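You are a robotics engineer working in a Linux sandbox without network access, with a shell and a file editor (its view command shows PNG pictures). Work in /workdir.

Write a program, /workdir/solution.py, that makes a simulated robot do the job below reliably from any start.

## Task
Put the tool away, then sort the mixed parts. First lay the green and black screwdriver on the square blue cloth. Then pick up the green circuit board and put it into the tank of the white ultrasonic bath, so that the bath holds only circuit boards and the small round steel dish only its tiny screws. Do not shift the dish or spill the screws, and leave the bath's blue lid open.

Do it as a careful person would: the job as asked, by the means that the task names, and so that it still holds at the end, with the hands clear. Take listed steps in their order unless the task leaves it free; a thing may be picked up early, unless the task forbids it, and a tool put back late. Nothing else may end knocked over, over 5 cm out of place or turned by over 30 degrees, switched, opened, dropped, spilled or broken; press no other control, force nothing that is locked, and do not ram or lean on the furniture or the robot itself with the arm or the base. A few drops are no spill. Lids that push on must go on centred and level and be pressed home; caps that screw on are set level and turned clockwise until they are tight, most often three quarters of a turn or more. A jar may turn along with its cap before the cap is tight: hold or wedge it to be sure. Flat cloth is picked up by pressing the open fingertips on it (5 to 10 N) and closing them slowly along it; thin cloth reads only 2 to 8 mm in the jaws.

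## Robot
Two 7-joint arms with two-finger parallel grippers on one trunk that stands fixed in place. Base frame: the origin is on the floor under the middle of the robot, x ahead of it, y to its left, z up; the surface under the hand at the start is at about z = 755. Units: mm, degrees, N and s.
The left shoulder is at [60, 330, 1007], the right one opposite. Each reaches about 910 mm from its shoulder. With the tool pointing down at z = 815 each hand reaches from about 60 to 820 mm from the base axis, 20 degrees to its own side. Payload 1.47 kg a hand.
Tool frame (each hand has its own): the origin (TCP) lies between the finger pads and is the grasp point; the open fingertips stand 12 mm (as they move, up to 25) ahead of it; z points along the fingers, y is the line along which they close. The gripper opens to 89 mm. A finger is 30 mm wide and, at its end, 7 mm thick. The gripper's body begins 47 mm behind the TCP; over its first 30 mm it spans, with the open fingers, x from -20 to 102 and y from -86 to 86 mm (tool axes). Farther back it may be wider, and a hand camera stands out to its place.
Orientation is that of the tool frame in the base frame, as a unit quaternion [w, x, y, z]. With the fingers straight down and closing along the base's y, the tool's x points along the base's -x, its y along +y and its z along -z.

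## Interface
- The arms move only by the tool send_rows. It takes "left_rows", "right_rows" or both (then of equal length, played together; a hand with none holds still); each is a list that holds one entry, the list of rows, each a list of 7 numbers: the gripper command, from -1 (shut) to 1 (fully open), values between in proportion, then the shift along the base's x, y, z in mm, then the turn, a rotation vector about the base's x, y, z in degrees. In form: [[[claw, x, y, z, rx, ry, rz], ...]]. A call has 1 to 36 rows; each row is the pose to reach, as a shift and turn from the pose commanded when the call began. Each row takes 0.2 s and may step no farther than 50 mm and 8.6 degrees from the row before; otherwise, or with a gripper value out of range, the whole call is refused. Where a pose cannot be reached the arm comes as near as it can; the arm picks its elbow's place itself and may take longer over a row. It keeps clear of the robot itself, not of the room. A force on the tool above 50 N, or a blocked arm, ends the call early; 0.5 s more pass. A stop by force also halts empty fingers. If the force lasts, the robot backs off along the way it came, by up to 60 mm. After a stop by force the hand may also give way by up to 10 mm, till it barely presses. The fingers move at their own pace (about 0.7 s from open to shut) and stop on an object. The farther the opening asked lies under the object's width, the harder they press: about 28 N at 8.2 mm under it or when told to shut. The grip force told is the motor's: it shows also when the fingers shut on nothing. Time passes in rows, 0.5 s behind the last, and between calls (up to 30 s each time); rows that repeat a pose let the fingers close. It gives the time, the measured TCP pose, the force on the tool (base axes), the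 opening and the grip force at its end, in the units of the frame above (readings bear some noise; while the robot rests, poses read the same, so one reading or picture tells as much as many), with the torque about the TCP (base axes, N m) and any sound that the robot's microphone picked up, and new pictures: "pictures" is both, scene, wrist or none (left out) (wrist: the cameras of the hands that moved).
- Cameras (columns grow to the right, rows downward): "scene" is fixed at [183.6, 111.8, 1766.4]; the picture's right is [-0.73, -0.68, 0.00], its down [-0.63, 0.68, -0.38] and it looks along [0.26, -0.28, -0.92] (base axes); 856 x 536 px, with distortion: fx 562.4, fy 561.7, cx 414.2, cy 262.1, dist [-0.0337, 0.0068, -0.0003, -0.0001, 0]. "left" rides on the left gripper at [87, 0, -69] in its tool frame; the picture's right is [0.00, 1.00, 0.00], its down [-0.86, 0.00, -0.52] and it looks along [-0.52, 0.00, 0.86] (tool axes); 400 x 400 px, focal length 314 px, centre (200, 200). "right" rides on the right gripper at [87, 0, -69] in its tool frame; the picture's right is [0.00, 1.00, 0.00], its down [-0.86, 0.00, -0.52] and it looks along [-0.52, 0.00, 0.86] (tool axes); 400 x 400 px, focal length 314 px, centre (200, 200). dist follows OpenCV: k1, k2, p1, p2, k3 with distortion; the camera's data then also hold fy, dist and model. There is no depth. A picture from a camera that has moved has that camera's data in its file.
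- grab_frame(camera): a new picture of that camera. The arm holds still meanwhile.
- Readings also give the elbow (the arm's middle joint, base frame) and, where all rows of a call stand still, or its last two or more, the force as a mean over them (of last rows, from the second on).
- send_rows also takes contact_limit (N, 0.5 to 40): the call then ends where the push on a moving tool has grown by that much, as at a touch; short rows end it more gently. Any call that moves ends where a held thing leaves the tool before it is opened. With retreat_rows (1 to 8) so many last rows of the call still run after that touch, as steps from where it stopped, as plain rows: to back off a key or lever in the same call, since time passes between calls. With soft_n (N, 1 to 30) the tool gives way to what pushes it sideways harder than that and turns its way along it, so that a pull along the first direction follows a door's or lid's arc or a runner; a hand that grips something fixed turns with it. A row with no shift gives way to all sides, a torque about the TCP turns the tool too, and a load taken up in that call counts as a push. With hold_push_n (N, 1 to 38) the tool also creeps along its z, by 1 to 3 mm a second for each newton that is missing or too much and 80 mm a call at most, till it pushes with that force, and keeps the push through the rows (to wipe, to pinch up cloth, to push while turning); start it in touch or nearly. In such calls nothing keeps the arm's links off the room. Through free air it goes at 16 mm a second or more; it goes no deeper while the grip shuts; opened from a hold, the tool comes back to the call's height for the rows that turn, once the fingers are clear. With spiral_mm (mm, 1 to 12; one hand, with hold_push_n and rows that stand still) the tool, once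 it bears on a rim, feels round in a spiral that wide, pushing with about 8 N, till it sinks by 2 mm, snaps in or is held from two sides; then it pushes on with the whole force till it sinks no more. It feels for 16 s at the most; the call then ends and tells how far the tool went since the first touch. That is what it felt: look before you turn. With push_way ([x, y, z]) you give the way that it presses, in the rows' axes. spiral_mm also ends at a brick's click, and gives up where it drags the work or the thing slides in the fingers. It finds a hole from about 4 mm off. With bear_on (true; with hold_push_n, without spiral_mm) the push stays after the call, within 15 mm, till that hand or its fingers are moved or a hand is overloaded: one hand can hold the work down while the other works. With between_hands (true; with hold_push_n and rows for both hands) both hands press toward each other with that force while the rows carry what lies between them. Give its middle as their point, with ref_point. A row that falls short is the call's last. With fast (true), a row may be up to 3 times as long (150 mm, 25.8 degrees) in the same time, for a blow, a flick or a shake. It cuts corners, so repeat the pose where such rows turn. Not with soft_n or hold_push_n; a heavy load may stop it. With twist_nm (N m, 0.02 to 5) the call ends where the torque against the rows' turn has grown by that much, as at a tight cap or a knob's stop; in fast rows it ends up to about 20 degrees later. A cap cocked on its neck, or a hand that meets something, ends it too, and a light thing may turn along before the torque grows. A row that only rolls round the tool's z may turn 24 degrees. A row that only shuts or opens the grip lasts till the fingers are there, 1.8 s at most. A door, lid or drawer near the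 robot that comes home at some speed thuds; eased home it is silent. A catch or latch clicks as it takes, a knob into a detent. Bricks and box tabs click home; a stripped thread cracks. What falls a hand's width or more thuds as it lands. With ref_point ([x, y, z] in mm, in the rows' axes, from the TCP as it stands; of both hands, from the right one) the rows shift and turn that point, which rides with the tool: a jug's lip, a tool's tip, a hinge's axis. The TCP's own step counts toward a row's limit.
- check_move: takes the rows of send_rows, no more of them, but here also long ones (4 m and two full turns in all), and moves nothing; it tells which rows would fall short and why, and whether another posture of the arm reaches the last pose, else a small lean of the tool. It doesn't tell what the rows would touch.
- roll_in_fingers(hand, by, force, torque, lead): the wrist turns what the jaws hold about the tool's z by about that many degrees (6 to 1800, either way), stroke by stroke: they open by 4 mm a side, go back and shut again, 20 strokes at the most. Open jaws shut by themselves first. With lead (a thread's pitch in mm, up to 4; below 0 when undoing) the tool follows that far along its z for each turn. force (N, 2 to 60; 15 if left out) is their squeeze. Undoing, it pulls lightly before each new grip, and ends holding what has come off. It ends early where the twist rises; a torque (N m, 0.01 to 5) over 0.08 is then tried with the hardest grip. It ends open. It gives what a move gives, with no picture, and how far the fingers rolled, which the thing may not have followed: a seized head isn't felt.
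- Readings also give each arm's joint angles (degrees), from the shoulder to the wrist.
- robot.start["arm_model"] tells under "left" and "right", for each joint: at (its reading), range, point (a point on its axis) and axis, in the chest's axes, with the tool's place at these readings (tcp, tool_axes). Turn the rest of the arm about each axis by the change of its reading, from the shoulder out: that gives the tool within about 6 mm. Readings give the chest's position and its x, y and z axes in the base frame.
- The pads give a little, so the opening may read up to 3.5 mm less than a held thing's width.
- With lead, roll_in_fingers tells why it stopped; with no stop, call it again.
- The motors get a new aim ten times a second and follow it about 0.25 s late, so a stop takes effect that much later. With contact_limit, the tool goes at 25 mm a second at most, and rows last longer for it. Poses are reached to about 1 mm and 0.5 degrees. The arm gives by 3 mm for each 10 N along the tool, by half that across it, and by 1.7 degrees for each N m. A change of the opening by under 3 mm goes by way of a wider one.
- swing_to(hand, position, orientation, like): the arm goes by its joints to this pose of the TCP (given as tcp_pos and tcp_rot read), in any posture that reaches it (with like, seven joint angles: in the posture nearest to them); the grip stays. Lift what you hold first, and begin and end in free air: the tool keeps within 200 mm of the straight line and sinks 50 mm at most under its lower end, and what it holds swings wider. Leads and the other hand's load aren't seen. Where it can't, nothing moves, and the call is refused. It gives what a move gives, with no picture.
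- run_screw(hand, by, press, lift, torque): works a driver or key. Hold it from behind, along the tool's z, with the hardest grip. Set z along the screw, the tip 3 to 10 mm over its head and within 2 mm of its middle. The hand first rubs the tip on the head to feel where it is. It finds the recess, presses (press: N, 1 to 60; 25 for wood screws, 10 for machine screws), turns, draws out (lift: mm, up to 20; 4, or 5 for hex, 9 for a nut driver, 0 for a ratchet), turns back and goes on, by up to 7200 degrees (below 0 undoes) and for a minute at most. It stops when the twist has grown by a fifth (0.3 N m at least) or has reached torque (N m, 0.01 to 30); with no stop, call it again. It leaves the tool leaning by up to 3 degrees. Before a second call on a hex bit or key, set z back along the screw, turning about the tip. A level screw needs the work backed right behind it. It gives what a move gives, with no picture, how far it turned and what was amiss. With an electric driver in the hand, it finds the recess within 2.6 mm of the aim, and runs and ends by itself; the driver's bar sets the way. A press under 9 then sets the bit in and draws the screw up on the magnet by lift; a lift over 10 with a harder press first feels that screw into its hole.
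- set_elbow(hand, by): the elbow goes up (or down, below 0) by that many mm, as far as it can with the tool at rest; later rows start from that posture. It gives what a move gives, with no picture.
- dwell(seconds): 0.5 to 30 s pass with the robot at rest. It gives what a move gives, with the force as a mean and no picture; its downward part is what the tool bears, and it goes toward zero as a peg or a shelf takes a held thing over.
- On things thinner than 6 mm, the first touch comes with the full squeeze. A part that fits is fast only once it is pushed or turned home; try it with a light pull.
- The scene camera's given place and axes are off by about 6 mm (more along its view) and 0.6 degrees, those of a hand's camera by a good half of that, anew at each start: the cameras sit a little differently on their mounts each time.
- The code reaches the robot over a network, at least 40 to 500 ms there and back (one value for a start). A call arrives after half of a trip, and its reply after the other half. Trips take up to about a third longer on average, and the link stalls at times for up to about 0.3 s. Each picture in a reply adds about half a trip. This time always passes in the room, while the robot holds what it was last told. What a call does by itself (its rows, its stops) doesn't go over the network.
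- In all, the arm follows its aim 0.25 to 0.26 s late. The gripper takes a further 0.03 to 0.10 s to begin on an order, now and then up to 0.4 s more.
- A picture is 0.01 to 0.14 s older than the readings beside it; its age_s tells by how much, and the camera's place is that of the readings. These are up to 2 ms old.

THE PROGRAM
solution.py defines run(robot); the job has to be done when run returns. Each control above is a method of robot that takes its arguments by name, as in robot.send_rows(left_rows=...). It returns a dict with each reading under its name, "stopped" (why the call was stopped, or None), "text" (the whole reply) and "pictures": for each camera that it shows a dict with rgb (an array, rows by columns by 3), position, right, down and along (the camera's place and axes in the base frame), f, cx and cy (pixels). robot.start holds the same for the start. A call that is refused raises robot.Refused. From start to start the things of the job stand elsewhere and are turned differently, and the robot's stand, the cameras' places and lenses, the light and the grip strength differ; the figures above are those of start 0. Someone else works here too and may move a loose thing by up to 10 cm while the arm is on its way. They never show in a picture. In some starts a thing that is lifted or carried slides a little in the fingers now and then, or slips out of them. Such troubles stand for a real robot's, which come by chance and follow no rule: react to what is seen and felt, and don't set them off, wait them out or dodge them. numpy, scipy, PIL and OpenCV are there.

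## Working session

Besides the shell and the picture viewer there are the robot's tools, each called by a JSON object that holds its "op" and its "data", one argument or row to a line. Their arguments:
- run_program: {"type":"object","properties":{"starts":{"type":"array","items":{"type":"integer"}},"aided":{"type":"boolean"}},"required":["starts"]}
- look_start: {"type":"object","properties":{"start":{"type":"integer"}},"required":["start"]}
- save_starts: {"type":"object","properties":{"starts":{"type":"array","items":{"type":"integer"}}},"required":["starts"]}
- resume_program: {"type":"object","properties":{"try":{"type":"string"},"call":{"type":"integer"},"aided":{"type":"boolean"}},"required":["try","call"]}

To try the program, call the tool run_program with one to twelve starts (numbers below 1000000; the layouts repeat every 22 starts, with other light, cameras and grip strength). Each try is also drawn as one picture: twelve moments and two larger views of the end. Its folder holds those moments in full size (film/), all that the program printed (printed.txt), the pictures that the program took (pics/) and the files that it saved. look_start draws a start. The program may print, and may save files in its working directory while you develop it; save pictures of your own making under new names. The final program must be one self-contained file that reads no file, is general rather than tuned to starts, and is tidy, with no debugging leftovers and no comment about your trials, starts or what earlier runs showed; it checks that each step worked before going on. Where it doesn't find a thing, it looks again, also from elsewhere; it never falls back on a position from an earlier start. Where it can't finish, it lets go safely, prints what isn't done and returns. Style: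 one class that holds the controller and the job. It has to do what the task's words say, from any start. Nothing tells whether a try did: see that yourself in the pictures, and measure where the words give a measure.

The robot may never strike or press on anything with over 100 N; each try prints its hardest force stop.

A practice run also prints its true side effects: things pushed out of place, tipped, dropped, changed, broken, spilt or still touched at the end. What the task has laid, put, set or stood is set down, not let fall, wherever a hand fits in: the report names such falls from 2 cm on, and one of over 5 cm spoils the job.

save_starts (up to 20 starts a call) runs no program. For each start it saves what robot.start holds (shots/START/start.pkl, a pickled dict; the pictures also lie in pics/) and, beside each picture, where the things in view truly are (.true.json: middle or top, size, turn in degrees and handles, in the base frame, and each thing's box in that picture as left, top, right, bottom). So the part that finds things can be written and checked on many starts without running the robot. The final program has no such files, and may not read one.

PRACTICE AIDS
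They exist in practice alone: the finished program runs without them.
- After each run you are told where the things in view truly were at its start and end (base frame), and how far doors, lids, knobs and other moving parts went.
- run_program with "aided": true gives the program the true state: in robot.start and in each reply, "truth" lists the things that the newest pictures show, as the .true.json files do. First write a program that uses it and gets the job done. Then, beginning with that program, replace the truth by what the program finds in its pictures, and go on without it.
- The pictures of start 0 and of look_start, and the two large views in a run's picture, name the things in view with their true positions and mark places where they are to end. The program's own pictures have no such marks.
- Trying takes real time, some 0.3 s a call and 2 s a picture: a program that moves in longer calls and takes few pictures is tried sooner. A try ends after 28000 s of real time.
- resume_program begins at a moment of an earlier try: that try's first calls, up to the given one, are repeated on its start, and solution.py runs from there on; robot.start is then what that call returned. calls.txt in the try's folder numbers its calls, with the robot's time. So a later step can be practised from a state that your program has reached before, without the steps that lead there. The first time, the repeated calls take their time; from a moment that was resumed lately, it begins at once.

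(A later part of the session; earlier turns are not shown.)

View /workdir/dev/m1.png

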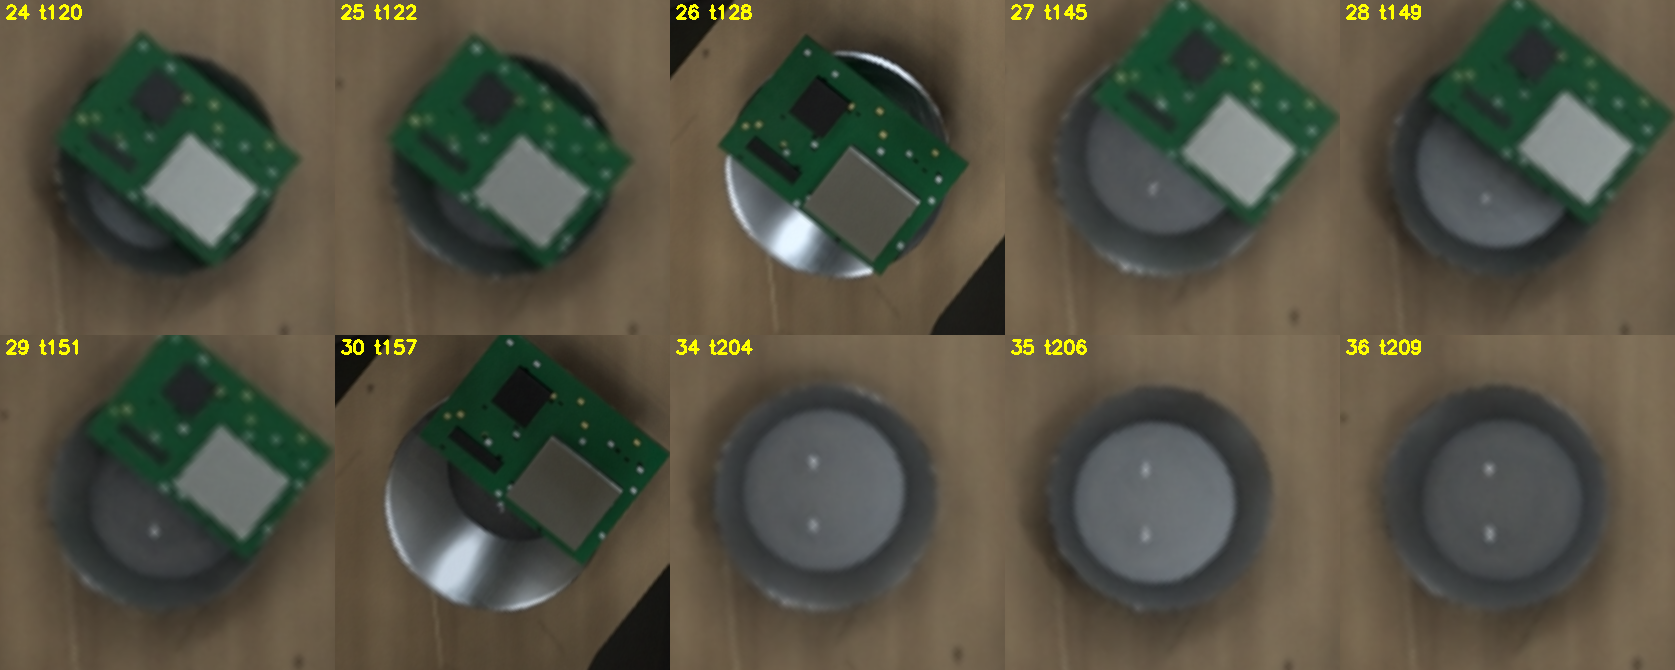

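```bash
cd /workdir; wc -l dev/main.py; cat dev/main.py
```

```text
633 dev/main.py
"""Lays the screwdriver on the cloth, then moves the green board from the screw dish into the ultrasonic bath.

The right hand does the work, and its camera finds the things. A hand pose is (x, y, z, heading, lean):
heading is the way the hand camera sticks out, and lean swings the fingers from straight down toward it.
Lengths are in mm and angles in degrees; a "height" is counted from the bench.
"""
import itertools
from collections import namedtuple

import cv2
import numpy as np
from scipy.optimize import least_squares
from scipy.spatial.transform import Rotation

# A thing is recognised by a stencil of patches. Each patch is the band from inner to outer around a
# rectangle's outline, shifted along the thing's axis, in which a colour is wanted (weight > 0) or not.
Patch = namedtuple("Patch", "colour weight length width inner outer shift", defaults=[0])
Thing = namedtuple("Thing", "name heights symmetry least_score patches gloss", defaults=[0])
Place = namedtuple("Place", "centre yaw height score")
FILLED = -999

BOARD_LENGTH, BOARD_WIDTH = 62, 42
DISH_RADIUS, RIM_HEIGHT = 33.3, 15
CLOTH_SIDE = 148
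TANK_FLOOR = 54

SCREWDRIVER = Thing("screwdriver", [6], 360, 0.6, [
    Patch("handle", 0.7, 96, 10, FILLED, 0),
    Patch("handle", -0.7, 96, 10, 2, 7),
    Patch("handle", -0.2, 0, 0, FILLED, 5, -55),
    Patch("green", 0.15, 0, 0, FILLED, 4, -43),
    Patch("green", 0.15, 0, 0, FILLED, 4, 43),
    Patch("green", -0.3, 24, 8, FILLED, 0),
    Patch("grey", 0.2, 26, 2.5, FILLED, 0, 64),
    Patch("grey", -0.2, 26, 2.5, FILLED, 0, -64)])
CLOTH = Thing("cloth", [2], 90, 0.6, [
    Patch("blue", 0.5, CLOTH_SIDE, CLOTH_SIDE, FILLED, -15),
    Patch("blue", 0.5, CLOTH_SIDE, CLOTH_SIDE, -15, 0),
    Patch("blue", -0.5, CLOTH_SIDE, CLOTH_SIDE, 0, 15)])
BOARD = Thing("green board", [2, RIM_HEIGHT + 1, TANK_FLOOR + 3], 180, 0.26, [
    Patch("green", 1, BOARD_LENGTH, BOARD_WIDTH, -4, 0),
    Patch("green", -1, BOARD_LENGTH, BOARD_WIDTH, 0, 4),
    Patch("green", -0.3, BOARD_LENGTH, BOARD_WIDTH, FILLED, -8)], gloss=3)
DISH = Thing("dish", [RIM_HEIGHT], 1, 0.36, [
    Patch("wood", -1, 0, 0, DISH_RADIUS - 3, DISH_RADIUS),
    Patch("wood", 1, 0, 0, DISH_RADIUS, DISH_RADIUS + 3)])
BATH = Thing("bath", [110], 180, 0.33, [
    Patch("white", 0.8, 135, 185, -11, 0),
    Patch("white", -0.4, 135, 185, 0, 10),
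    Patch("white", -0.4, 135, 185, -30, -20)])
TOOL_ENDS = -48, 79
WOOD = np.array([1.21, 1.0, 0.76])

SHOULDER = np.array([60, -330])
CAMERA, SIGHT_LINE = np.array([87, 0, -69]), np.array([-0.43, 0, 0.9])
MOUNT_SPREAD = [4, 4, 8, 0.5, 0.5, 0.5]
OPEN, HALF_FINGER = 89, 15
HAND_OUTLINE = np.array([
    *itertools.product([-15, 15], [-25, 25], [10]),
    *itertools.product([-15, 15], [-55, 55], [-20]),
    *itertools.product([-20, 20, 60, 102], [-86, -43, 0, 43, 86], [-47]),
    *itertools.product([-60], [-40, 0, 40], [-78, -118]),
    *itertools.product([-50, 0, 50], [-50, 0, 50], [-170, -230])], float)
LEFT_PARK = np.array([330, 450, 1100])
UP = np.array([0, 0, 1.0])
TRAVEL_HEIGHT = 300

# The bench within reach, and the (x, y, heading, lean) it is looked at with.
MAP_CENTRE, MAP_RADIUS, MAP_CELL = np.array([550, -50, 0]), 480, 6
SCAN = [(400, -250, -70, 15), (660, -220, 0, 31), (730, -50, 0, 35), (660, 80, 30, 31),
        (400, 120, 100, 15), (420, -80, 150, 0), (420, -80, -20, 10)]
WIDE_SCAN = [(350, -430, -60, 10), (600, -400, -20, 31), (780, -180, 10, 45), (780, 80, 30, 45),
             (560, 260, 55, 40), (320, 260, 90, 30), (300, -50, 100, 5), (540, -80, 30, 25)]
ATTEMPTS = 8


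def unit(angle):
    return np.array([np.cos(np.radians(angle)), np.sin(np.radians(angle)), 0])


def wrap(angle, period=360):
    return (angle + period / 2) % period - period / 2


def bearing(point):
    """The direction of points as seen from the right shoulder."""
    return np.degrees(np.arctan2(point[..., 1] - SHOULDER[1], point[..., 0] - SHOULDER[0]))


def pose(point, heading, lean=0):
    """A hand pose, with the heading wound so that the wrist is least twisted."""
    return np.r_[point, bearing(point) + wrap(heading - bearing(point)), lean]


def orientation(poses):
    angles = np.stack(np.broadcast_arrays(180, -poses[..., 4], poses[..., 3]), -1)
    return Rotation.from_euler("xyz", angles, degrees=True)


def between(start, goal, step):
    """Evenly spaced poses that lead from start to goal."""
    change = goal - start
    count = int(max(np.linalg.norm(change[:3]) / step, np.linalg.norm(change[3:]) / 8)) + 1
    return np.linspace(start, goal, count + 1)[1:]


def fingertip(opening):
    """How far the fingertips stand ahead of the TCP."""
    return np.interp(opening, [0, 20, 42, 56, 70, 89], [24.4, 25.2, 23.9, 21.7, 18.4, 12.2])


def offset(point, place):
    """A point's distances along and across a place's axis."""
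    return np.array([(point - place.centre) @ unit(place.yaw + turn) for turn in (0, 90)])


def ramp(value, low, high):
    return np.clip((value - low) / (high - low), 0, 1)


class BenchJob:
    def __init__(self, robot):
        self.robot = robot
        self.reading = robot.start
        self.aim = self.measured()
        self.opening = OPEN
        self.bench = 755.0
        self.mount = np.zeros(6)
        self.gain = None
        self.overview = []
        self.felt_levels = []
        self.relief = None
        self.places = {}

    # Moving

    def measured(self):
        x, y, z = Rotation.from_quat(np.roll(self.reading["right_tcp_rot"], -1)).apply([1, 0, 0])
        return pose(np.array(self.reading["right_tcp_pos"]), *np.degrees([np.arctan2(y, x), np.arcsin(z)]))

    def at(self, point, height):
        return np.r_[point[:2], self.bench + height]

    def holding(self):
        return self.reading["right_width"] > self.opening + 1.2

    def move(self, goal, step=40, opening=None, rest=0, **options):
        """Goes straight to a pose and tells whether it got there without a stop."""
        self.opening = self.opening if opening is None else opening
        path = [*between(self.aim, goal, step), *[goal] * rest]
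        for first in range(0, len(path), 24):
            part = np.array(path[first:first + 24])
            turns = (orientation(part) * orientation(self.aim).inv()).as_rotvec(degrees=True)
            rows = np.c_[np.full(len(part), 2 * self.opening / OPEN - 1), part[:, :3] - self.aim[:3], turns]
            self.reading = self.robot.send_rows(right_rows=[rows.tolist()], **options)
            self.aim = part[-1]
            if self.reading["stopped"] or np.linalg.norm(self.measured()[:3] - self.aim[:3]) > 8:
                self.aim = self.measured()
                return False
        return True

    def shift(self, by, step=40, **options):
        return self.move(self.aim + np.r_[by, 0, 0], step, **options)

    def set_opening(self, opening, rest=3, **options):
        return self.move(self.aim, opening=opening, rest=rest, **options)

    def settle(self):
        """Takes out what is left between the aimed and the measured position."""
        for _ in range(3):
            goal = self.aim
            if np.abs(goal - self.measured())[:3].max() > 0.7:
                self.aim = np.r_[self.measured()[:3], goal[3:]]
                self.move(goal, rest=2)

    def touch_down(self, depth, force, step=2):
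        """Sinks by up to depth and tells whether something stopped the hand."""
        return not self.shift(-depth * UP, step, contact_limit=force) and bool(self.reading["stopped"])

    def rise(self):
        """Goes up to travel height, drawing the hand in where straight up is out of reach."""
        for inward in (0, 0, 40, 40):
            if self.aim[2] < self.bench + TRAVEL_HEIGHT - 20:
                self.move(np.r_[self.at(self.aim, TRAVEL_HEIGHT) - inward * unit(bearing(self.aim)), self.aim[3:]])
        return self.aim[2] >= self.bench + TRAVEL_HEIGHT - 20

    def swing_over(self, goal):
        """Brings the empty hand over a pose at travel height, in an elbow-up posture."""
        if not self.rise():
            raise RuntimeError("the hand cannot be raised")
        over = np.r_[self.at(goal, TRAVEL_HEIGHT), goal[3:]]
        posture = np.array([bearing(goal), 15, 0, 100, 0, 70, np.clip(bearing(goal) - goal[3], -150, 150)])
        try:
            self.reading = self.robot.swing_to(hand="right", position=over[:3].tolist(), like=posture.tolist(),
                                               orientation=np.roll(orientation(over).as_quat(), 1).tolist())
        except self.robot.Refused:
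            return False
        self.aim = self.measured() if self.reading["stopped"] else over
        return self.move(over, opening=OPEN, rest=2)

    def park_left_hand(self):
        way = LEFT_PARK - self.reading["left_tcp_pos"]
        rows = [[1, *point[:3].tolist(), 0, 0, 0] for point in between(np.zeros(5), np.r_[way, 0, 0], 40)]
        self.reading = self.robot.send_rows(left_rows=[rows])

    def let_go(self, thing=None):
        """Sets down whatever the hand still holds and lifts it clear. The thing handled is next sought here."""
        if thing:
            self.places[thing.name] = self.places[thing.name]._replace(centre=self.aim[:3])
        if self.holding():
            self.touch_down(self.aim[2] - self.bench, 3, step=3)
            self.set_opening(self.reading["right_width"] + 6)
        self.rise()

    # Keeping clear

    def cost(self, path):
        """Grows as the hand would dip into things, twist its wrist or go a long way."""
        poses = np.concatenate([path[:1], *(between(a, b, 25) for a, b in zip(path, path[1:]))])
        points = poses[:, None, :3] + HAND_OUTLINE @ orientation(poses).as_matrix().transpose(0, 2, 1)
        cells = np.rint((points - MAP_CENTRE + MAP_RADIUS) / MAP_CELL).astype(int).clip(0, len(self.relief) - 1)
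        dip = np.maximum(self.bench + self.relief[cells[..., 1], cells[..., 0]] - points[..., 2], 0).sum()
        twist = np.abs(bearing(poses) - poses[:, 3]).max()
        length = np.linalg.norm(np.diff(poses, axis=0), axis=1).sum()
        return dip + 0.1 * (twist + length) + 200 * max(twist - 155, 0)

    def carry(self, goals, step=20):
        """Takes what is held, at its height, to the one of the goals that has the clearest way."""
        paths = []
        for goal, share, x, y in itertools.product(goals, (0, 0.5, 1), *[range(-160, 161, 80)] * 2):
            middle = (self.aim[:3] + goal[:3]) / 2 + [x, y, 0]
            paths.append([self.aim, np.r_[middle, self.aim[3:] + share * (goal - self.aim)[3:]], goal])
        return all(self.move(stop, step) and self.holding() for stop in min(paths, key=self.cost)[1:])

    # Seeing

    def snap(self):
        view = dict(self.robot.grab_frame(camera="right")["pictures"]["right"])
        return {**view, "opening": self.reading["right_width"]}

    def look(self):
        return self.sort_colours(self.snap())

    def scan(self, stations):
        """Takes a picture from travel height toward each (x, y, heading, lean)."""
        views = []
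        for x, y, heading, lean in stations:
            camera, sight = orientation(np.array([0, 0, 0, heading, lean])).apply([CAMERA, SIGHT_LINE])
            if self.swing_over(pose([x, y, 0] - camera + sight * (TRAVEL_HEIGHT + camera[2]) / sight[2], heading, lean)):
                views.append(self.snap())
        if self.gain is None:
            pixels = np.concatenate([view["rgb"][::4, ::4].reshape(-1, 3) for view in views]) + 1.0
            tint = np.log(pixels[:, :2] / pixels[:, 1:]) - np.log(WOOD[:2] / WOOD[1:])
            self.gain = WOOD / np.median(pixels[np.abs(tint).max(1) < 0.12], 0)
        return [self.sort_colours(view) for view in views]

    def inspect(self, point):
        """Three views from around a point."""
        heading = bearing(point)
        lean = np.clip((np.linalg.norm(point[:2] - SHOULDER) - 250) / 12, 0, 42)
        return self.scan([(*(point + 70 * unit(heading + turn))[:2], heading, lean) for turn in (60, 180, -60)])

    def sort_colours(self, view):
        """Adds colour layers, judged against the bench's wood and with the fingers masked out."""
        red, green, blue = np.moveaxis(view["rgb"] * self.gain + 0.03, 2, 0)
        light = np.maximum(np.maximum(red, green), blue)
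        warmth = np.log(red / blue)
        tint = np.log(np.dstack([red / green, green / blue]))
        smooth = cv2.blur(tint, (3, 3))
        bare_wood = (np.abs(smooth - [0.18, 0.28]) < [0.07, 0.09]).all(2)
        bare_cloth = (np.abs(smooth - [-0.39, -0.32]) < [0.14, 0.1]).all(2)
        greenness = ramp(np.log(green / np.maximum(red, blue)), 0.02, 0.26)
        layers = {
            "seen": 1.0,
            "brightness": np.log(red + green + blue),
            "green": greenness,
            "handle": np.maximum(greenness, ramp(light, 0.65, 0.45) * ramp(np.abs(warmth), 0.3, 0.15)),
            "blue": ramp(warmth, -0.3, -0.55) * ramp(light, 0.7, 1.0),
            "grey": ramp(np.abs(warmth), 0.36, 0.14),
            "white": ramp(np.abs(warmth - 0.08), 0.2, 0.1) * ramp(light, 1.2, 1.7),
            "wood": ramp(np.abs(tint - [0.18, 0.27]), 0.165, 0.105).prod(2),
            "bare": cv2.medianBlur((bare_wood | bare_cloth).astype(np.uint8), 5),
        }
        rows, columns = np.indices(light.shape)
        seen = (rows < 230) | (np.abs(columns - view["cx"]) < 1.25 * view["opening"])
        return {**view, **{name: (layer * seen).astype(np.float32) for name, layer in layers.items()}}

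    def camera(self, view):
        axes = np.array([view["right"], view["down"], view["along"]]).T
        turn = Rotation.from_rotvec(self.mount[3:], degrees=True).as_matrix()
        return view["position"] + axes @ self.mount[:3], axes @ turn

    def project(self, view, points):
        place, axes = self.camera(view)
        local = (points - place) @ axes
        return view["f"] * local[..., :2] / np.maximum(local[..., 2:], 1) + [view["cx"], view["cy"]] - 0.5

    def on_bench(self, view, pixels):
        place, axes = self.camera(view)
        rays = np.c_[(pixels + 0.5 - [view["cx"], view["cy"]]) / view["f"], np.ones(len(pixels))] @ axes.T
        return place + rays * (self.bench - place[2]) / rays[:, 2:]

    def grid(self, centre, radius, cell, height):
        steps = np.arange(-round(radius / cell), round(radius / cell) + 1) * cell
        return np.dstack(np.broadcast_arrays(centre[0] + steps, centre[1] + steps[:, None], self.bench + height))

    def sample(self, view, layer, points):
        return cv2.remap(view[layer], self.project(view, points).astype(np.float32), None, cv2.INTER_LINEAR)

    def match_grain(self, first, second, reach):
        """Pixels of two views that show the same spots of wood, with a weight matrix for each pair."""
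        drop = first["position"][2] - self.bench
        cell, half = drop / 300, 12
        slack = int(reach / cell) + 2
        points = self.grid(self.on_bench(first, np.array([[200, 160]]))[0], 0.8 * drop, cell, 0)
< truncated lines 318-343 >
... shift = np.r_[np.linalg.solve(bend, slope) + [i, j] - slack, 0] * cell
            weight = np.linalg.cholesky(bend / (1.03 - best)).T * 2 / cell
            pairs.append((self.project(first, points[y, x]), self.project(second, points[y, x] + shift), weight))
        return [np.array(column) for column in zip(*pairs)]

    def calibrate(self, level, spread):
        """Fits the camera's mounting, and the bench's level within a spread, so that the views' wood grain lines up."""
        def gaps(values):
            self.mount, self.bench = values[:6], values[6]
            return np.concatenate([
                np.einsum("nij,nj->ni", weights, (self.on_bench(a, in_a) - self.on_bench(b, in_b))[:, :2])
                for a, b, in_a, in_b, weights in matches])

        def residuals(values, trust):
            return np.r_[(gaps(values) * trust[:, None]).ravel(), (values - nominal) / [*MOUNT_SPREAD, spread]]

        values, nominal = np.r_[self.mount, self.bench], np.r_[np.zeros(6), level]
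        for reach in (20, 5, 3):
            matches = [(a, b, *pairs) for a, b in itertools.combinations(self.overview, 2)
                       if (pairs := self.match_grain(a, b, reach))]
            if not matches:
                return False
            for scale in np.geomspace(reach, 1, 5):
                trust = 1 / scale / (1 + (gaps(values) ** 2).sum(1) / (2 * scale) ** 2)
                values = least_squares(residuals, values, args=(trust,), max_nfev=4).x
            misses = np.linalg.norm(gaps(values), axis=1)
        return (misses < 2).sum() > 60

    def carve(self, views):
        """How high things may stand on the bench: a column ends where some view sees bare bench through it."""
        relief, solid = 0, True
        for height in range(10, TRAVEL_HEIGHT - 40, 10):
            points = self.grid(MAP_CENTRE, MAP_RADIUS, MAP_CELL, height)
            solid &= np.max([self.sample(view, "bare", points) for view in views], 0) < 0.5
            relief += 10.0 * solid
        return cv2.dilate(relief, cv2.getStructuringElement(cv2.MORPH_ELLIPSE, (7, 7)))

    def match(self, thing, views, centre, radius, cell, height, yaws):
        """The best fit of a stencil on a plan merged from the views. On glossy things the darker views count more."""
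        extent = max(np.hypot(abs(patch.shift) + patch.length / 2, patch.width / 2) + patch.outer
                     for patch in thing.patches)
        half = int(extent / cell) + 1
        points = self.grid(centre, radius + half * cell, cell, height)
        trust = [np.exp(-thing.gloss * self.sample(view, "brightness", points)) for view in views]

        def merged(layer):
            return sum(share * self.sample(view, layer, points) for share, view in zip(trust, views))

        cover = np.maximum(merged("seen"), 1e-4)
        plans = {colour: merged(colour) / cover for colour in {patch.colour for patch in thing.patches}}
        y, x = np.mgrid[-half:half + 1, -half:half + 1] * cell
        scores = []
        for yaw in yaws:
            cos, sin, _ = unit(yaw)
            stencils = {colour: np.zeros(x.shape, np.float32) for colour in plans}
            for patch in thing.patches:
                u = np.abs(x * cos + y * sin - patch.shift) - patch.length / 2
                v = np.abs(y * cos - x * sin) - patch.width / 2
                distance = np.hypot(np.maximum(u, 0), np.maximum(v, 0)) + np.minimum(np.maximum(u, v), 0)
                area = ramp(patch.outer - distance, -cell / 2, cell / 2) - ramp(patch.inner - distance, -cell / 2, cell / 2)
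                stencils[patch.colour] += patch.weight * area / area.sum()
            scores.append(sum(cv2.matchTemplate(plans[colour], stencils[colour], cv2.TM_CCORR) for colour in plans))
        best, row, column = np.unravel_index(np.argmax(scores), np.shape(scores))
        return Place(points[row + half, column + half], yaws[best], height, scores[best][row, column])

    def locate(self, thing, views, centre, radius, heights=None):
        """Where the views show a thing near centre, or None."""
        places = []
        for height in heights or thing.heights:
            rough = self.match(thing, views, centre, radius, 3, height, range(0, thing.symmetry, 6))
            yaws = [rough.yaw + end + nudge for end in range(0, thing.symmetry, 180) for nudge in range(-5, 6)]
            places.append(self.match(thing, views, rough.centre, 5, 1 if thing in (CLOTH, BATH) else 0.5, height, yaws))
        best = max(places, key=lambda place: place.score)
        return best if views and best.score > thing.least_score else None

    def survey(self):
        self.park_left_hand()
        for stations in (SCAN, WIDE_SCAN):
            self.overview += self.scan(stations)
            if self.calibrate(self.bench, 1.5):
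                break
        else:
            raise RuntimeError("the bench is not seen well enough")
        self.relief = self.carve(self.overview)
        for thing in (SCREWDRIVER, CLOTH, BOARD, DISH, BATH):
            self.places[thing.name] = self.locate(thing, self.overview, MAP_CENTRE, MAP_RADIUS)

    def find(self, *things):
        """Where things are now. Each is sought around its last place, and then all over the bench."""
        views = []
        for thing in things:
            last, place = self.places[thing.name], None
            if last and views:
                place = self.locate(thing, views, last.centre, 130)
            if last and not place:
                views = self.inspect(last.centre)
                place = self.locate(thing, views, last.centre, 130)
            for stations in (SCAN, WIDE_SCAN):
                if not place and (glimpse := self.locate(thing, self.scan(stations), MAP_CENTRE, MAP_RADIUS)):
                    views = self.inspect(glimpse.centre)
                    place = self.locate(thing, views, glimpse.centre, 130)
            if not place:
                raise RuntimeError(f"the {thing.name} is not found")
            self.places[thing.name] = place
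        return [self.places[thing.name] for thing in things]

    def confirm(self, thing, view, tolerance):
        """A thing's place in a closer view, or None if it is no longer where it was."""
        last = self.places[thing.name]
        place = self.locate(thing, [view], last.centre, 15, [last.height])
        if not place or np.linalg.norm(place.centre - last.centre) > tolerance:
            return None
        if abs(wrap(place.yaw - last.yaw, min(thing.symmetry, 180))) > 10:
            return None
        self.places[thing.name] = place
        return place

    # The screwdriver

    def tool_is_on_cloth(self):
        tool, cloth = self.find(SCREWDRIVER, CLOTH)
        ends = [offset(tool.centre + end * unit(tool.yaw), cloth) for end in TOOL_ENDS]
        return np.abs(ends).max() < CLOTH_SIDE / 2 - 5

    def pick_tool(self):
        tool = self.places[SCREWDRIVER.name]
        grips = [pose(self.at(tool.centre, 25), tool.yaw + turn) for turn in (0, 180)]
        grip = min(grips, key=lambda grip: self.cost([grip]))
        if not self.swing_over(grip):
            return False
        for height, opening in ((150, OPEN), (70, OPEN), (38, 36)):
            heading = grip[3] + wrap(tool.yaw - grip[3], 180)
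            arrived = self.move(np.r_[self.at(tool.centre, height), heading, 0], 30, opening, rest=2)
            tool = self.confirm(SCREWDRIVER, self.look(), 10)
            if not (arrived and tool):
                return False
        if not self.touch_down(25, 3) or self.aim[2] > self.bench + fingertip(self.opening) + 6:
            return False
        self.felt_levels.append(self.aim[2] - fingertip(self.opening))
        self.shift(1.5 * UP, rest=1)
        if not self.confirm(SCREWDRIVER, self.look(), 6):
            return False
        self.set_opening(0, rest=1)
        return 7 < self.reading["right_width"] < 17 and self.shift(30 * UP, 10) and self.holding()

    def lay_tool(self):
        """Lays the held screwdriver along a diagonal of the cloth."""
        tool, cloth = self.places[SCREWDRIVER.name], self.places[CLOTH.name]
        middle = np.mean(TOOL_ENDS) * unit(tool.yaw) @ unit(self.aim[3])
        goals = [pose(np.r_[cloth.centre[:2], self.aim[2]] - middle * unit(heading), heading)
                 for heading in cloth.yaw + np.arange(45, 360, 90)]
        if not (self.carry(goals) and self.touch_down(45, 4) and self.holding()):
            return False
        self.shift(0.5 * UP, opening=18, rest=4)
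        return self.shift(50 * UP, 10)

    # The board

    def board_is_in_tank(self):
        board, _ = self.find(BOARD, DISH)
        bath = self.places[BATH.name]
        return board.height > TANK_FLOOR and bool((np.abs(offset(board.centre, bath)) < [35, 65]).all())

    def rim_grip(self, board, dish, heading):
        """Where the fingers take a board by its short edges and miss the dish, and how far that is from its middle."""
        along, across = offset(board.centre, dish._replace(yaw=heading))
        nudge = np.clip(across, -2, 2)
        gap = abs(BOARD_LENGTH / 2 - abs(across - nudge))
        outward = max(np.sqrt(max((DISH_RADIUS + 2) ** 2 - gap ** 2, 0)) + HALF_FINGER - along, 0)
        point = board.centre + outward * unit(heading) - nudge * unit(heading + 90)
        return pose(self.at(point, 4 + fingertip(BOARD_LENGTH)), heading), outward

    def pick_board_from_rim(self):
        """Lifts the board off the dish. One that is held too near its edge is only drawn out for a better grip."""
        board, dish = self.places[BOARD.name], self.places[DISH.name]
        grip, outward = min((self.rim_grip(board, dish, board.yaw + turn) for turn in (-90, 90)), key=lambda it: it[1])
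        if not (self.swing_over(grip) and self.move(grip + [0, 0, 35, 0, 0], 30, opening=78, rest=2)):
            return False
        view = self.look()
        board, dish = self.confirm(BOARD, view, 6), self.confirm(DISH, view, 6)
        if not (board and dish):
            return False
        grip, outward = self.rim_grip(board, dish, grip[3] + wrap(board.yaw + 90 - grip[3], 180))
        self.move(grip + [0, 0, 20, 0, 0], 10, rest=2)
        self.settle()
        if not self.move(grip, 4, rest=2, contact_limit=3):
            return False
        self.settle()
        self.set_opening(BOARD_LENGTH - 12)
        if abs(self.reading["right_width"] - BOARD_LENGTH + 1) > 2:
            self.set_opening(BOARD_LENGTH + 12)
            return False
        if outward > 14:
            for by, step in ((2.5 * UP, 2), ((outward - 9) * unit(grip[3]), 4), (-2 * UP, 1)):
                self.shift(by, step)
            self.set_opening(BOARD_LENGTH + 12)
            return False
        return self.shift(24 * UP, 4) and self.holding()

    def lay_board_in_tank(self):
        """Comes in over the bath's front, leaning so that the hand camera clears the open lid."""
        bath = self.places[BATH.name]
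        heading = bearing(bath.centre) + wrap(bath.yaw - bearing(bath.centre), 180)

        def station(ahead, height, lean=28, aside=0):
            return pose(self.at(bath.centre + ahead * unit(heading) + aside * unit(heading + 90), height), heading, lean)

        if not self.carry([station(-190, 50, 0, aside) for aside in (-40, 0, 40)]):
            return False
        if not all(self.move(stop, 20) and self.holding() for stop in (station(-126, 170), station(-6, 165))):
            return False
        laid = self.move(station(4, 110), 8, contact_limit=4) and self.touch_down(45, 2, step=1.5)
        if laid:
            self.shift(1.5 * UP)
            self.set_opening(BOARD_LENGTH + 4)
        self.move(station(-20, 165), 8, contact_limit=8)
        return laid

    def return_board_to_rim(self):
        """Pinches a board that lies flat with the fingers' corners and lays it on the dish, where it can be gripped."""
        def pinch(point, heading, lean):
            corner = orientation(np.array([0, 0, 0, heading, lean])).apply([-HALF_FINGER, 0, fingertip(BOARD_WIDTH)])
            return pose(point - corner, heading, lean)

        board, dish = self.places[BOARD.name], self.places[DISH.name]
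        grips = [pinch(self.at(board.centre, 10), board.yaw + turn, lean) for turn in (0, 180) for lean in (55, 45, 35)]
        grips.sort(key=lambda grip: self.cost([grip]) - 5 * grip[4])
        grip = next((grip for grip in grips if self.swing_over(grip)), None)
        if grip is None or not self.move(grip + [0, 0, 25, 0, 0], 30, rest=2):
            return False
        board = self.confirm(BOARD, self.look(), 8)
        if not board:
            return False
        grip = pinch(self.at(board.centre, 10), grip[3] + wrap(board.yaw - grip[3], 180), grip[4])
        self.move(grip, 10, opening=BOARD_WIDTH + 6, rest=2, contact_limit=4)
        self.settle()
        if not self.touch_down(20, 2):
            return False
        for opening, rest in ((self.opening, 1), (BOARD_WIDTH - 3, 5)):
            self.set_opening(opening, rest, hold_push_n=3)
            self.aim = np.r_[self.measured()[:3], grip[3:]]
        if not (self.shift(25 * UP, 2) and self.holding()):
            return False
        goals = [pinch(self.at(dish.centre + 23 * unit(side), 25), side + turn, grip[4])
                 for side in bearing(dish.centre) + np.arange(-120, 121, 30) for turn in (-90, 90)]
        if self.carry(goals):
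            self.settle()
            self.shift((RIM_HEIGHT + 1 - 25) * UP, 1.5, contact_limit=1.5)
            self.set_opening(BOARD_WIDTH + 8)
            self.shift(20 * UP, 4)
        return False

    # The job

    def put_tool_away(self):
        for _ in range(ATTEMPTS):
            if self.tool_is_on_cloth():
                return
            if self.pick_tool():
                self.lay_tool()
            self.let_go(SCREWDRIVER)
        raise RuntimeError("the screwdriver could not be laid down")

    def sort_board(self):
        if self.felt_levels:
            self.calibrate(min(self.felt_levels), 0.1)
        self.find(BATH)
        for _ in range(ATTEMPTS):
            if self.board_is_in_tank():
                return
            if self.places[BOARD.name].height < RIM_HEIGHT:
                self.return_board_to_rim()
            elif self.pick_board_from_rim():
                self.lay_board_in_tank()
            self.let_go(BOARD)
        raise RuntimeError("the board could not be laid in the tank")

    def run(self):
        undone = ["the screwdriver on the cloth", "the green board in the bath"]
        try:
            self.survey()
            self.put_tool_away()
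            undone.pop(0)
            self.sort_board()
            undone.pop(0)
            print("Done: the screwdriver lies on the cloth and the green board in the bath.")
        except (RuntimeError, self.robot.Refused) as trouble:
            self.let_go()
            print(f"Not done: {' and '.join(undone)} ({trouble}).")


def run(robot):
    BenchJob(robot).run()
```

```bash
cd /workdir; cat dev/tail.py; cat dev/ed.py; cat dev/sumlog.py; ls; ls dev
```

```text
# ---- dev tail ----
import pickle, time, traceback
class Dev(BenchJob):
    def __init__(s, robot):
        s.L = []; s.V = []; s.depth = 0
        super().__init__(robot)
    def note(s, *a): s.L.append('%6.1f ' % s.reading['time_s'] + ' ' * s.depth + ' '.join(map(str, a)))
    def snap(s):
        v = super().snap(); s.V.append(v); s.note('snap', len(s.V) - 1); return v
    def move(s, goal, step=40, opening=None, rest=0, **o):
        ok = super().move(goal, step, opening, rest, **o); e = s.measured() - goal; e[3] = wrap(e[3]); r = s.reading
        s.note('move', goal.round().astype(int), 'ok' if ok else 'NO', 'err', e.round(1), 'q', np.round(r['right_joint angles']).astype(int), 'w', r['right_width'], 'F', r['right_contact_force'], (r['stopped'] or '')[-60:], r.get('sound') or '')
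        return ok
    def match(s, *a):
        p = super().match(*a)
        if a[4] < 3: s.note('match', a[0].name, len(a[1]), p.centre.round(1), p.yaw, p.height, round(float(p.score), 2))
        return p
def _wrapit(name):
    def f(s, *a, **k):
        s.note('>', name); s.depth += 1
        try: r = getattr(BenchJob, name)(s, *a, **k)
        finally: s.depth -= 1
        s.note('<', name, r if isinstance(r, (bool, np.bool_)) else '', np.r_[s.mount, s.bench].round(1) if name == 'calibrate' else '')
        return r
    setattr(Dev, name, f)
for _n in ('calibrate', 'tool_is_on_cloth', 'pick_tool', 'lay_tool', 'board_is_in_tank', 'pick_board_from_rim', 'draw_board_out', 'lay_board_in_tank', 'return_board_to_rim', 'carry', 'let_go'):
    if hasattr(BenchJob, _n): _wrapit(_n)
def run(robot):
    np.set_printoptions(suppress=True, linewidth=200)
    j = Dev(robot)
    try: j.run()
    except Exception:
        j.L.append(traceback.format_exc()); print(traceback.format_exc()[-400:])
    finally:
        open('log.txt', 'w').write('\n'.join(j.L) + '\n')
        pickle.dump(dict(views=j.V, mount=j.mount, bench=j.bench, gain=j.gain, relief=j.relief), open('snaps.pkl', 'wb'))
class Ed:
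    def __enter__(s): s.s=open('/workdir/dev/main.py').read(); return s
    def __call__(s,a,b):
        assert s.s.count(a)==1,(s.s.count(a),a); s.s=s.s.replace(a,b)
    def span(s,a,b,new):
        i=s.s.index(a); j=s.s.index(b,i); s.s=s.s[:i]+new+s.s[j:]
    def __exit__(s,t,*a):
        if t is None:
            open('/workdir/dev/main.py','w').write(s.s); open('/workdir/solution.py','w').write(s.s+open('/workdir/dev/tail.py').read())
import sys,glob,re
for f in sorted(glob.glob('runs/%s_*/log.txt'%sys.argv[1])):
    t=open(f).read(); ev=[]; L=t.split('\n')
    for i,l in enumerate(L):
        m=re.search(r'< (pick_tool|lay_tool|pick_board_from_rim|draw_board_out|lay_board_in_tank|return_board_to_rim) (\w*)',l)
        if m:
            e={'pick_tool':'P','lay_tool':'L','pick_board_from_rim':'B','draw_board_out':'D','lay_board_in_tank':'T','return_board_to_rim':'R'}[m.group(1)]+('+' if m.group(2)=='True' else '-')
            prev=[x for x in L[:i] if ' move ' in x][-1]
            if e in('L-','T-','P-','R-'): e+=re.sub(r'\s+',',',re.search(r'\[ *(.*?)\]',prev).group(1)).join('()')+'w'+re.search(r' w (\S+)',prev).group(1)
            if e=='T+':
                st=[x for x in L[:i] if ' NO ' in x][-1]; e+='%.0f'%(float(re.search(r'err \[(.*?)\]',st).group(1).split()[2])+float(re.search(r'move \[(.*?)\]',st).group(1).split()[2]))
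            ev.append(e)
    sc={}
    for n,v,h,s in re.findall(r'match (\D+) (\d+) \[.*?\] \S+ (\S+) (\S+)',t): sc.setdefault(n,[]).append(float(s))
    tank=re.findall(r'match green board 3 \[.*?\] \S+ 57 (\S+)',t)
    print(f[5:-8],' '.join(ev),'| tank',tank[-1:] ,'bath',sc.get('bath'),'refused' if 'Traceback' in t else '')
dev
pics
runs
shots
solution.py
start0
aided1.py
aided2.py
base.py
cal.py
data.py
ed.py
geo.py
j2.py
kin.py
m1.png
m2.png
m3.png
main.py
main_v1.py
mont.py
mounts.pkl
off.py
pp.sh
rel.py
sm.py
sumlog.py
summ.py
summ2.py
t10.py
t11.py
t2.py
t3.py
t4.py
t5.py
t6.py
t7.py
t8.py
t9.py
tail.py
tcal.py
vis.py
vm.py
x1.py
x2.py
```

```bash
cd /workdir; cp dev/main.py solution.py; sed -n 312,346p dev/main.py; cat dev/x2.py; ls runs | tail -30; ls runs/019_start113 runs/019_start113/film
```

```text
        drop = first["position"][2] - self.bench
        cell, half = drop / 300, 12
        slack = int(reach / cell) + 2
        points = self.grid(self.on_bench(first, np.array([[200, 160]]))[0], 0.8 * drop, cell, 0)
        grains, usable = [], np.ones(points.shape[:2], np.uint8)
        for view in (first, second):
            wood = (self.sample(view, "wood", points) > 0.3).astype(np.float32)
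            grain = self.sample(view, "brightness", points) * wood
            fine, coarse = (cv2.GaussianBlur(grain, (0, 0), sigma) / (cv2.GaussianBlur(wood, (0, 0), sigma) + 1e-4)
                            for sigma in (1, 4))
            wood = cv2.erode(wood, np.ones((5, 5)))
            grains.append(np.clip(fine - coarse, -0.08, 0.08) * wood)
            usable &= cv2.blur(wood, (2 * half + 1,) * 2, borderType=cv2.BORDER_CONSTANT) > 0.98
        spots = cv2.goodFeaturesToTrack(grains[0], 80, 0.005, 14, mask=usable, blockSize=15)
        padded = np.pad(grains[1], slack)
        pairs = []
        for x, y in [] if spots is None else spots[:, 0].astype(int):
            patch = grains[0][y - half:y + half + 1, x - half:x + half + 1]
            window = padded[y - half:y + half + 2 * slack + 1, x - half:x + half + 2 * slack + 1]
            fit = cv2.matchTemplate(window, patch, cv2.TM_CCOEFF_NORMED)
            _, best, _, (i, j) = cv2.minMaxLoc(fit)
            if best < 0.7 or min(i, j) == 0 or max(i, j) == 2 * slack:
                continue
            peak = fit[j - 1:j + 2, i - 1:i + 2].astype(float)
            skew = (peak[0, 2] + peak[2, 0] - peak[0, 0] - peak[2, 2]) / 4
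            bend = np.array([[2 * best - peak[1, 0] - peak[1, 2], skew], [skew, 2 * best - peak[0, 1] - peak[2, 1]]])
            if np.linalg.det(bend) < 1e-4:
                continue
            slope = np.array([peak[1, 2] - peak[1, 0], peak[2, 1] - peak[0, 1]]) / 2
            shift = np.r_[np.linalg.solve(bend, slope) + [i, j] - slack, 0] * cell
            weight = np.linalg.cholesky(bend / (1.03 - best)).T * 2 / cell
            pairs.append((self.project(first, points[y, x]), self.project(second, points[y, x] + shift), weight))
        return [np.array(column) for column in zip(*pairs)]

    def calibrate(self, level, spread):

import pickle
def run(robot):
    j=BenchJob(robot); j.opening=50; V=[]
    def rec(tag):
        rep=robot.grab_frame(camera='right'); t=rep.get('truth') or []
        if isinstance(t,dict): t=t.get('things',t)
        T={x['name']:x for x in t}; V.append((tag,rep['pictures']['right']['rgb']))
        print(tag,j.reading['right_tcp_pos'],j.reading['right_width'],[(T[k]['centre'],T[k]['yaw'],T[k]['tilt']) for k in('steel screw dish','green circuit board') if k in T])
    rec('start')
    j.shift(-2*UP,1); rec('down'); j.set_opening(74); rec('open'); j.shift(30*UP,40); rec('up')
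015_start68
015_start74
015_start77
015_start79
015_start80
015_start81
015_start84
015_start85
015_start87
016_start64
016_start77
016_start81
017_start100
017_start101
018_start102
018_start103
018_start104
019_start105
019_start106
019_start107
019_start108
019_start109
019_start110
019_start111
019_start112
019_start113
019_start114
020_start113
021_start113
022_start113
runs/019_start113:
calls.txt
film
film.png
log.txt
pics
printed.txt
snaps.pkl
solution.py

runs/019_start113/film:
00_0s.png
01_20s.png
02_38s.png
03_54s.png
04_69s.png
05_89s.png
06_100s.png
07_120s.png
08_136s.png
09_161s.png
10_183s.png
11_209s.png
```

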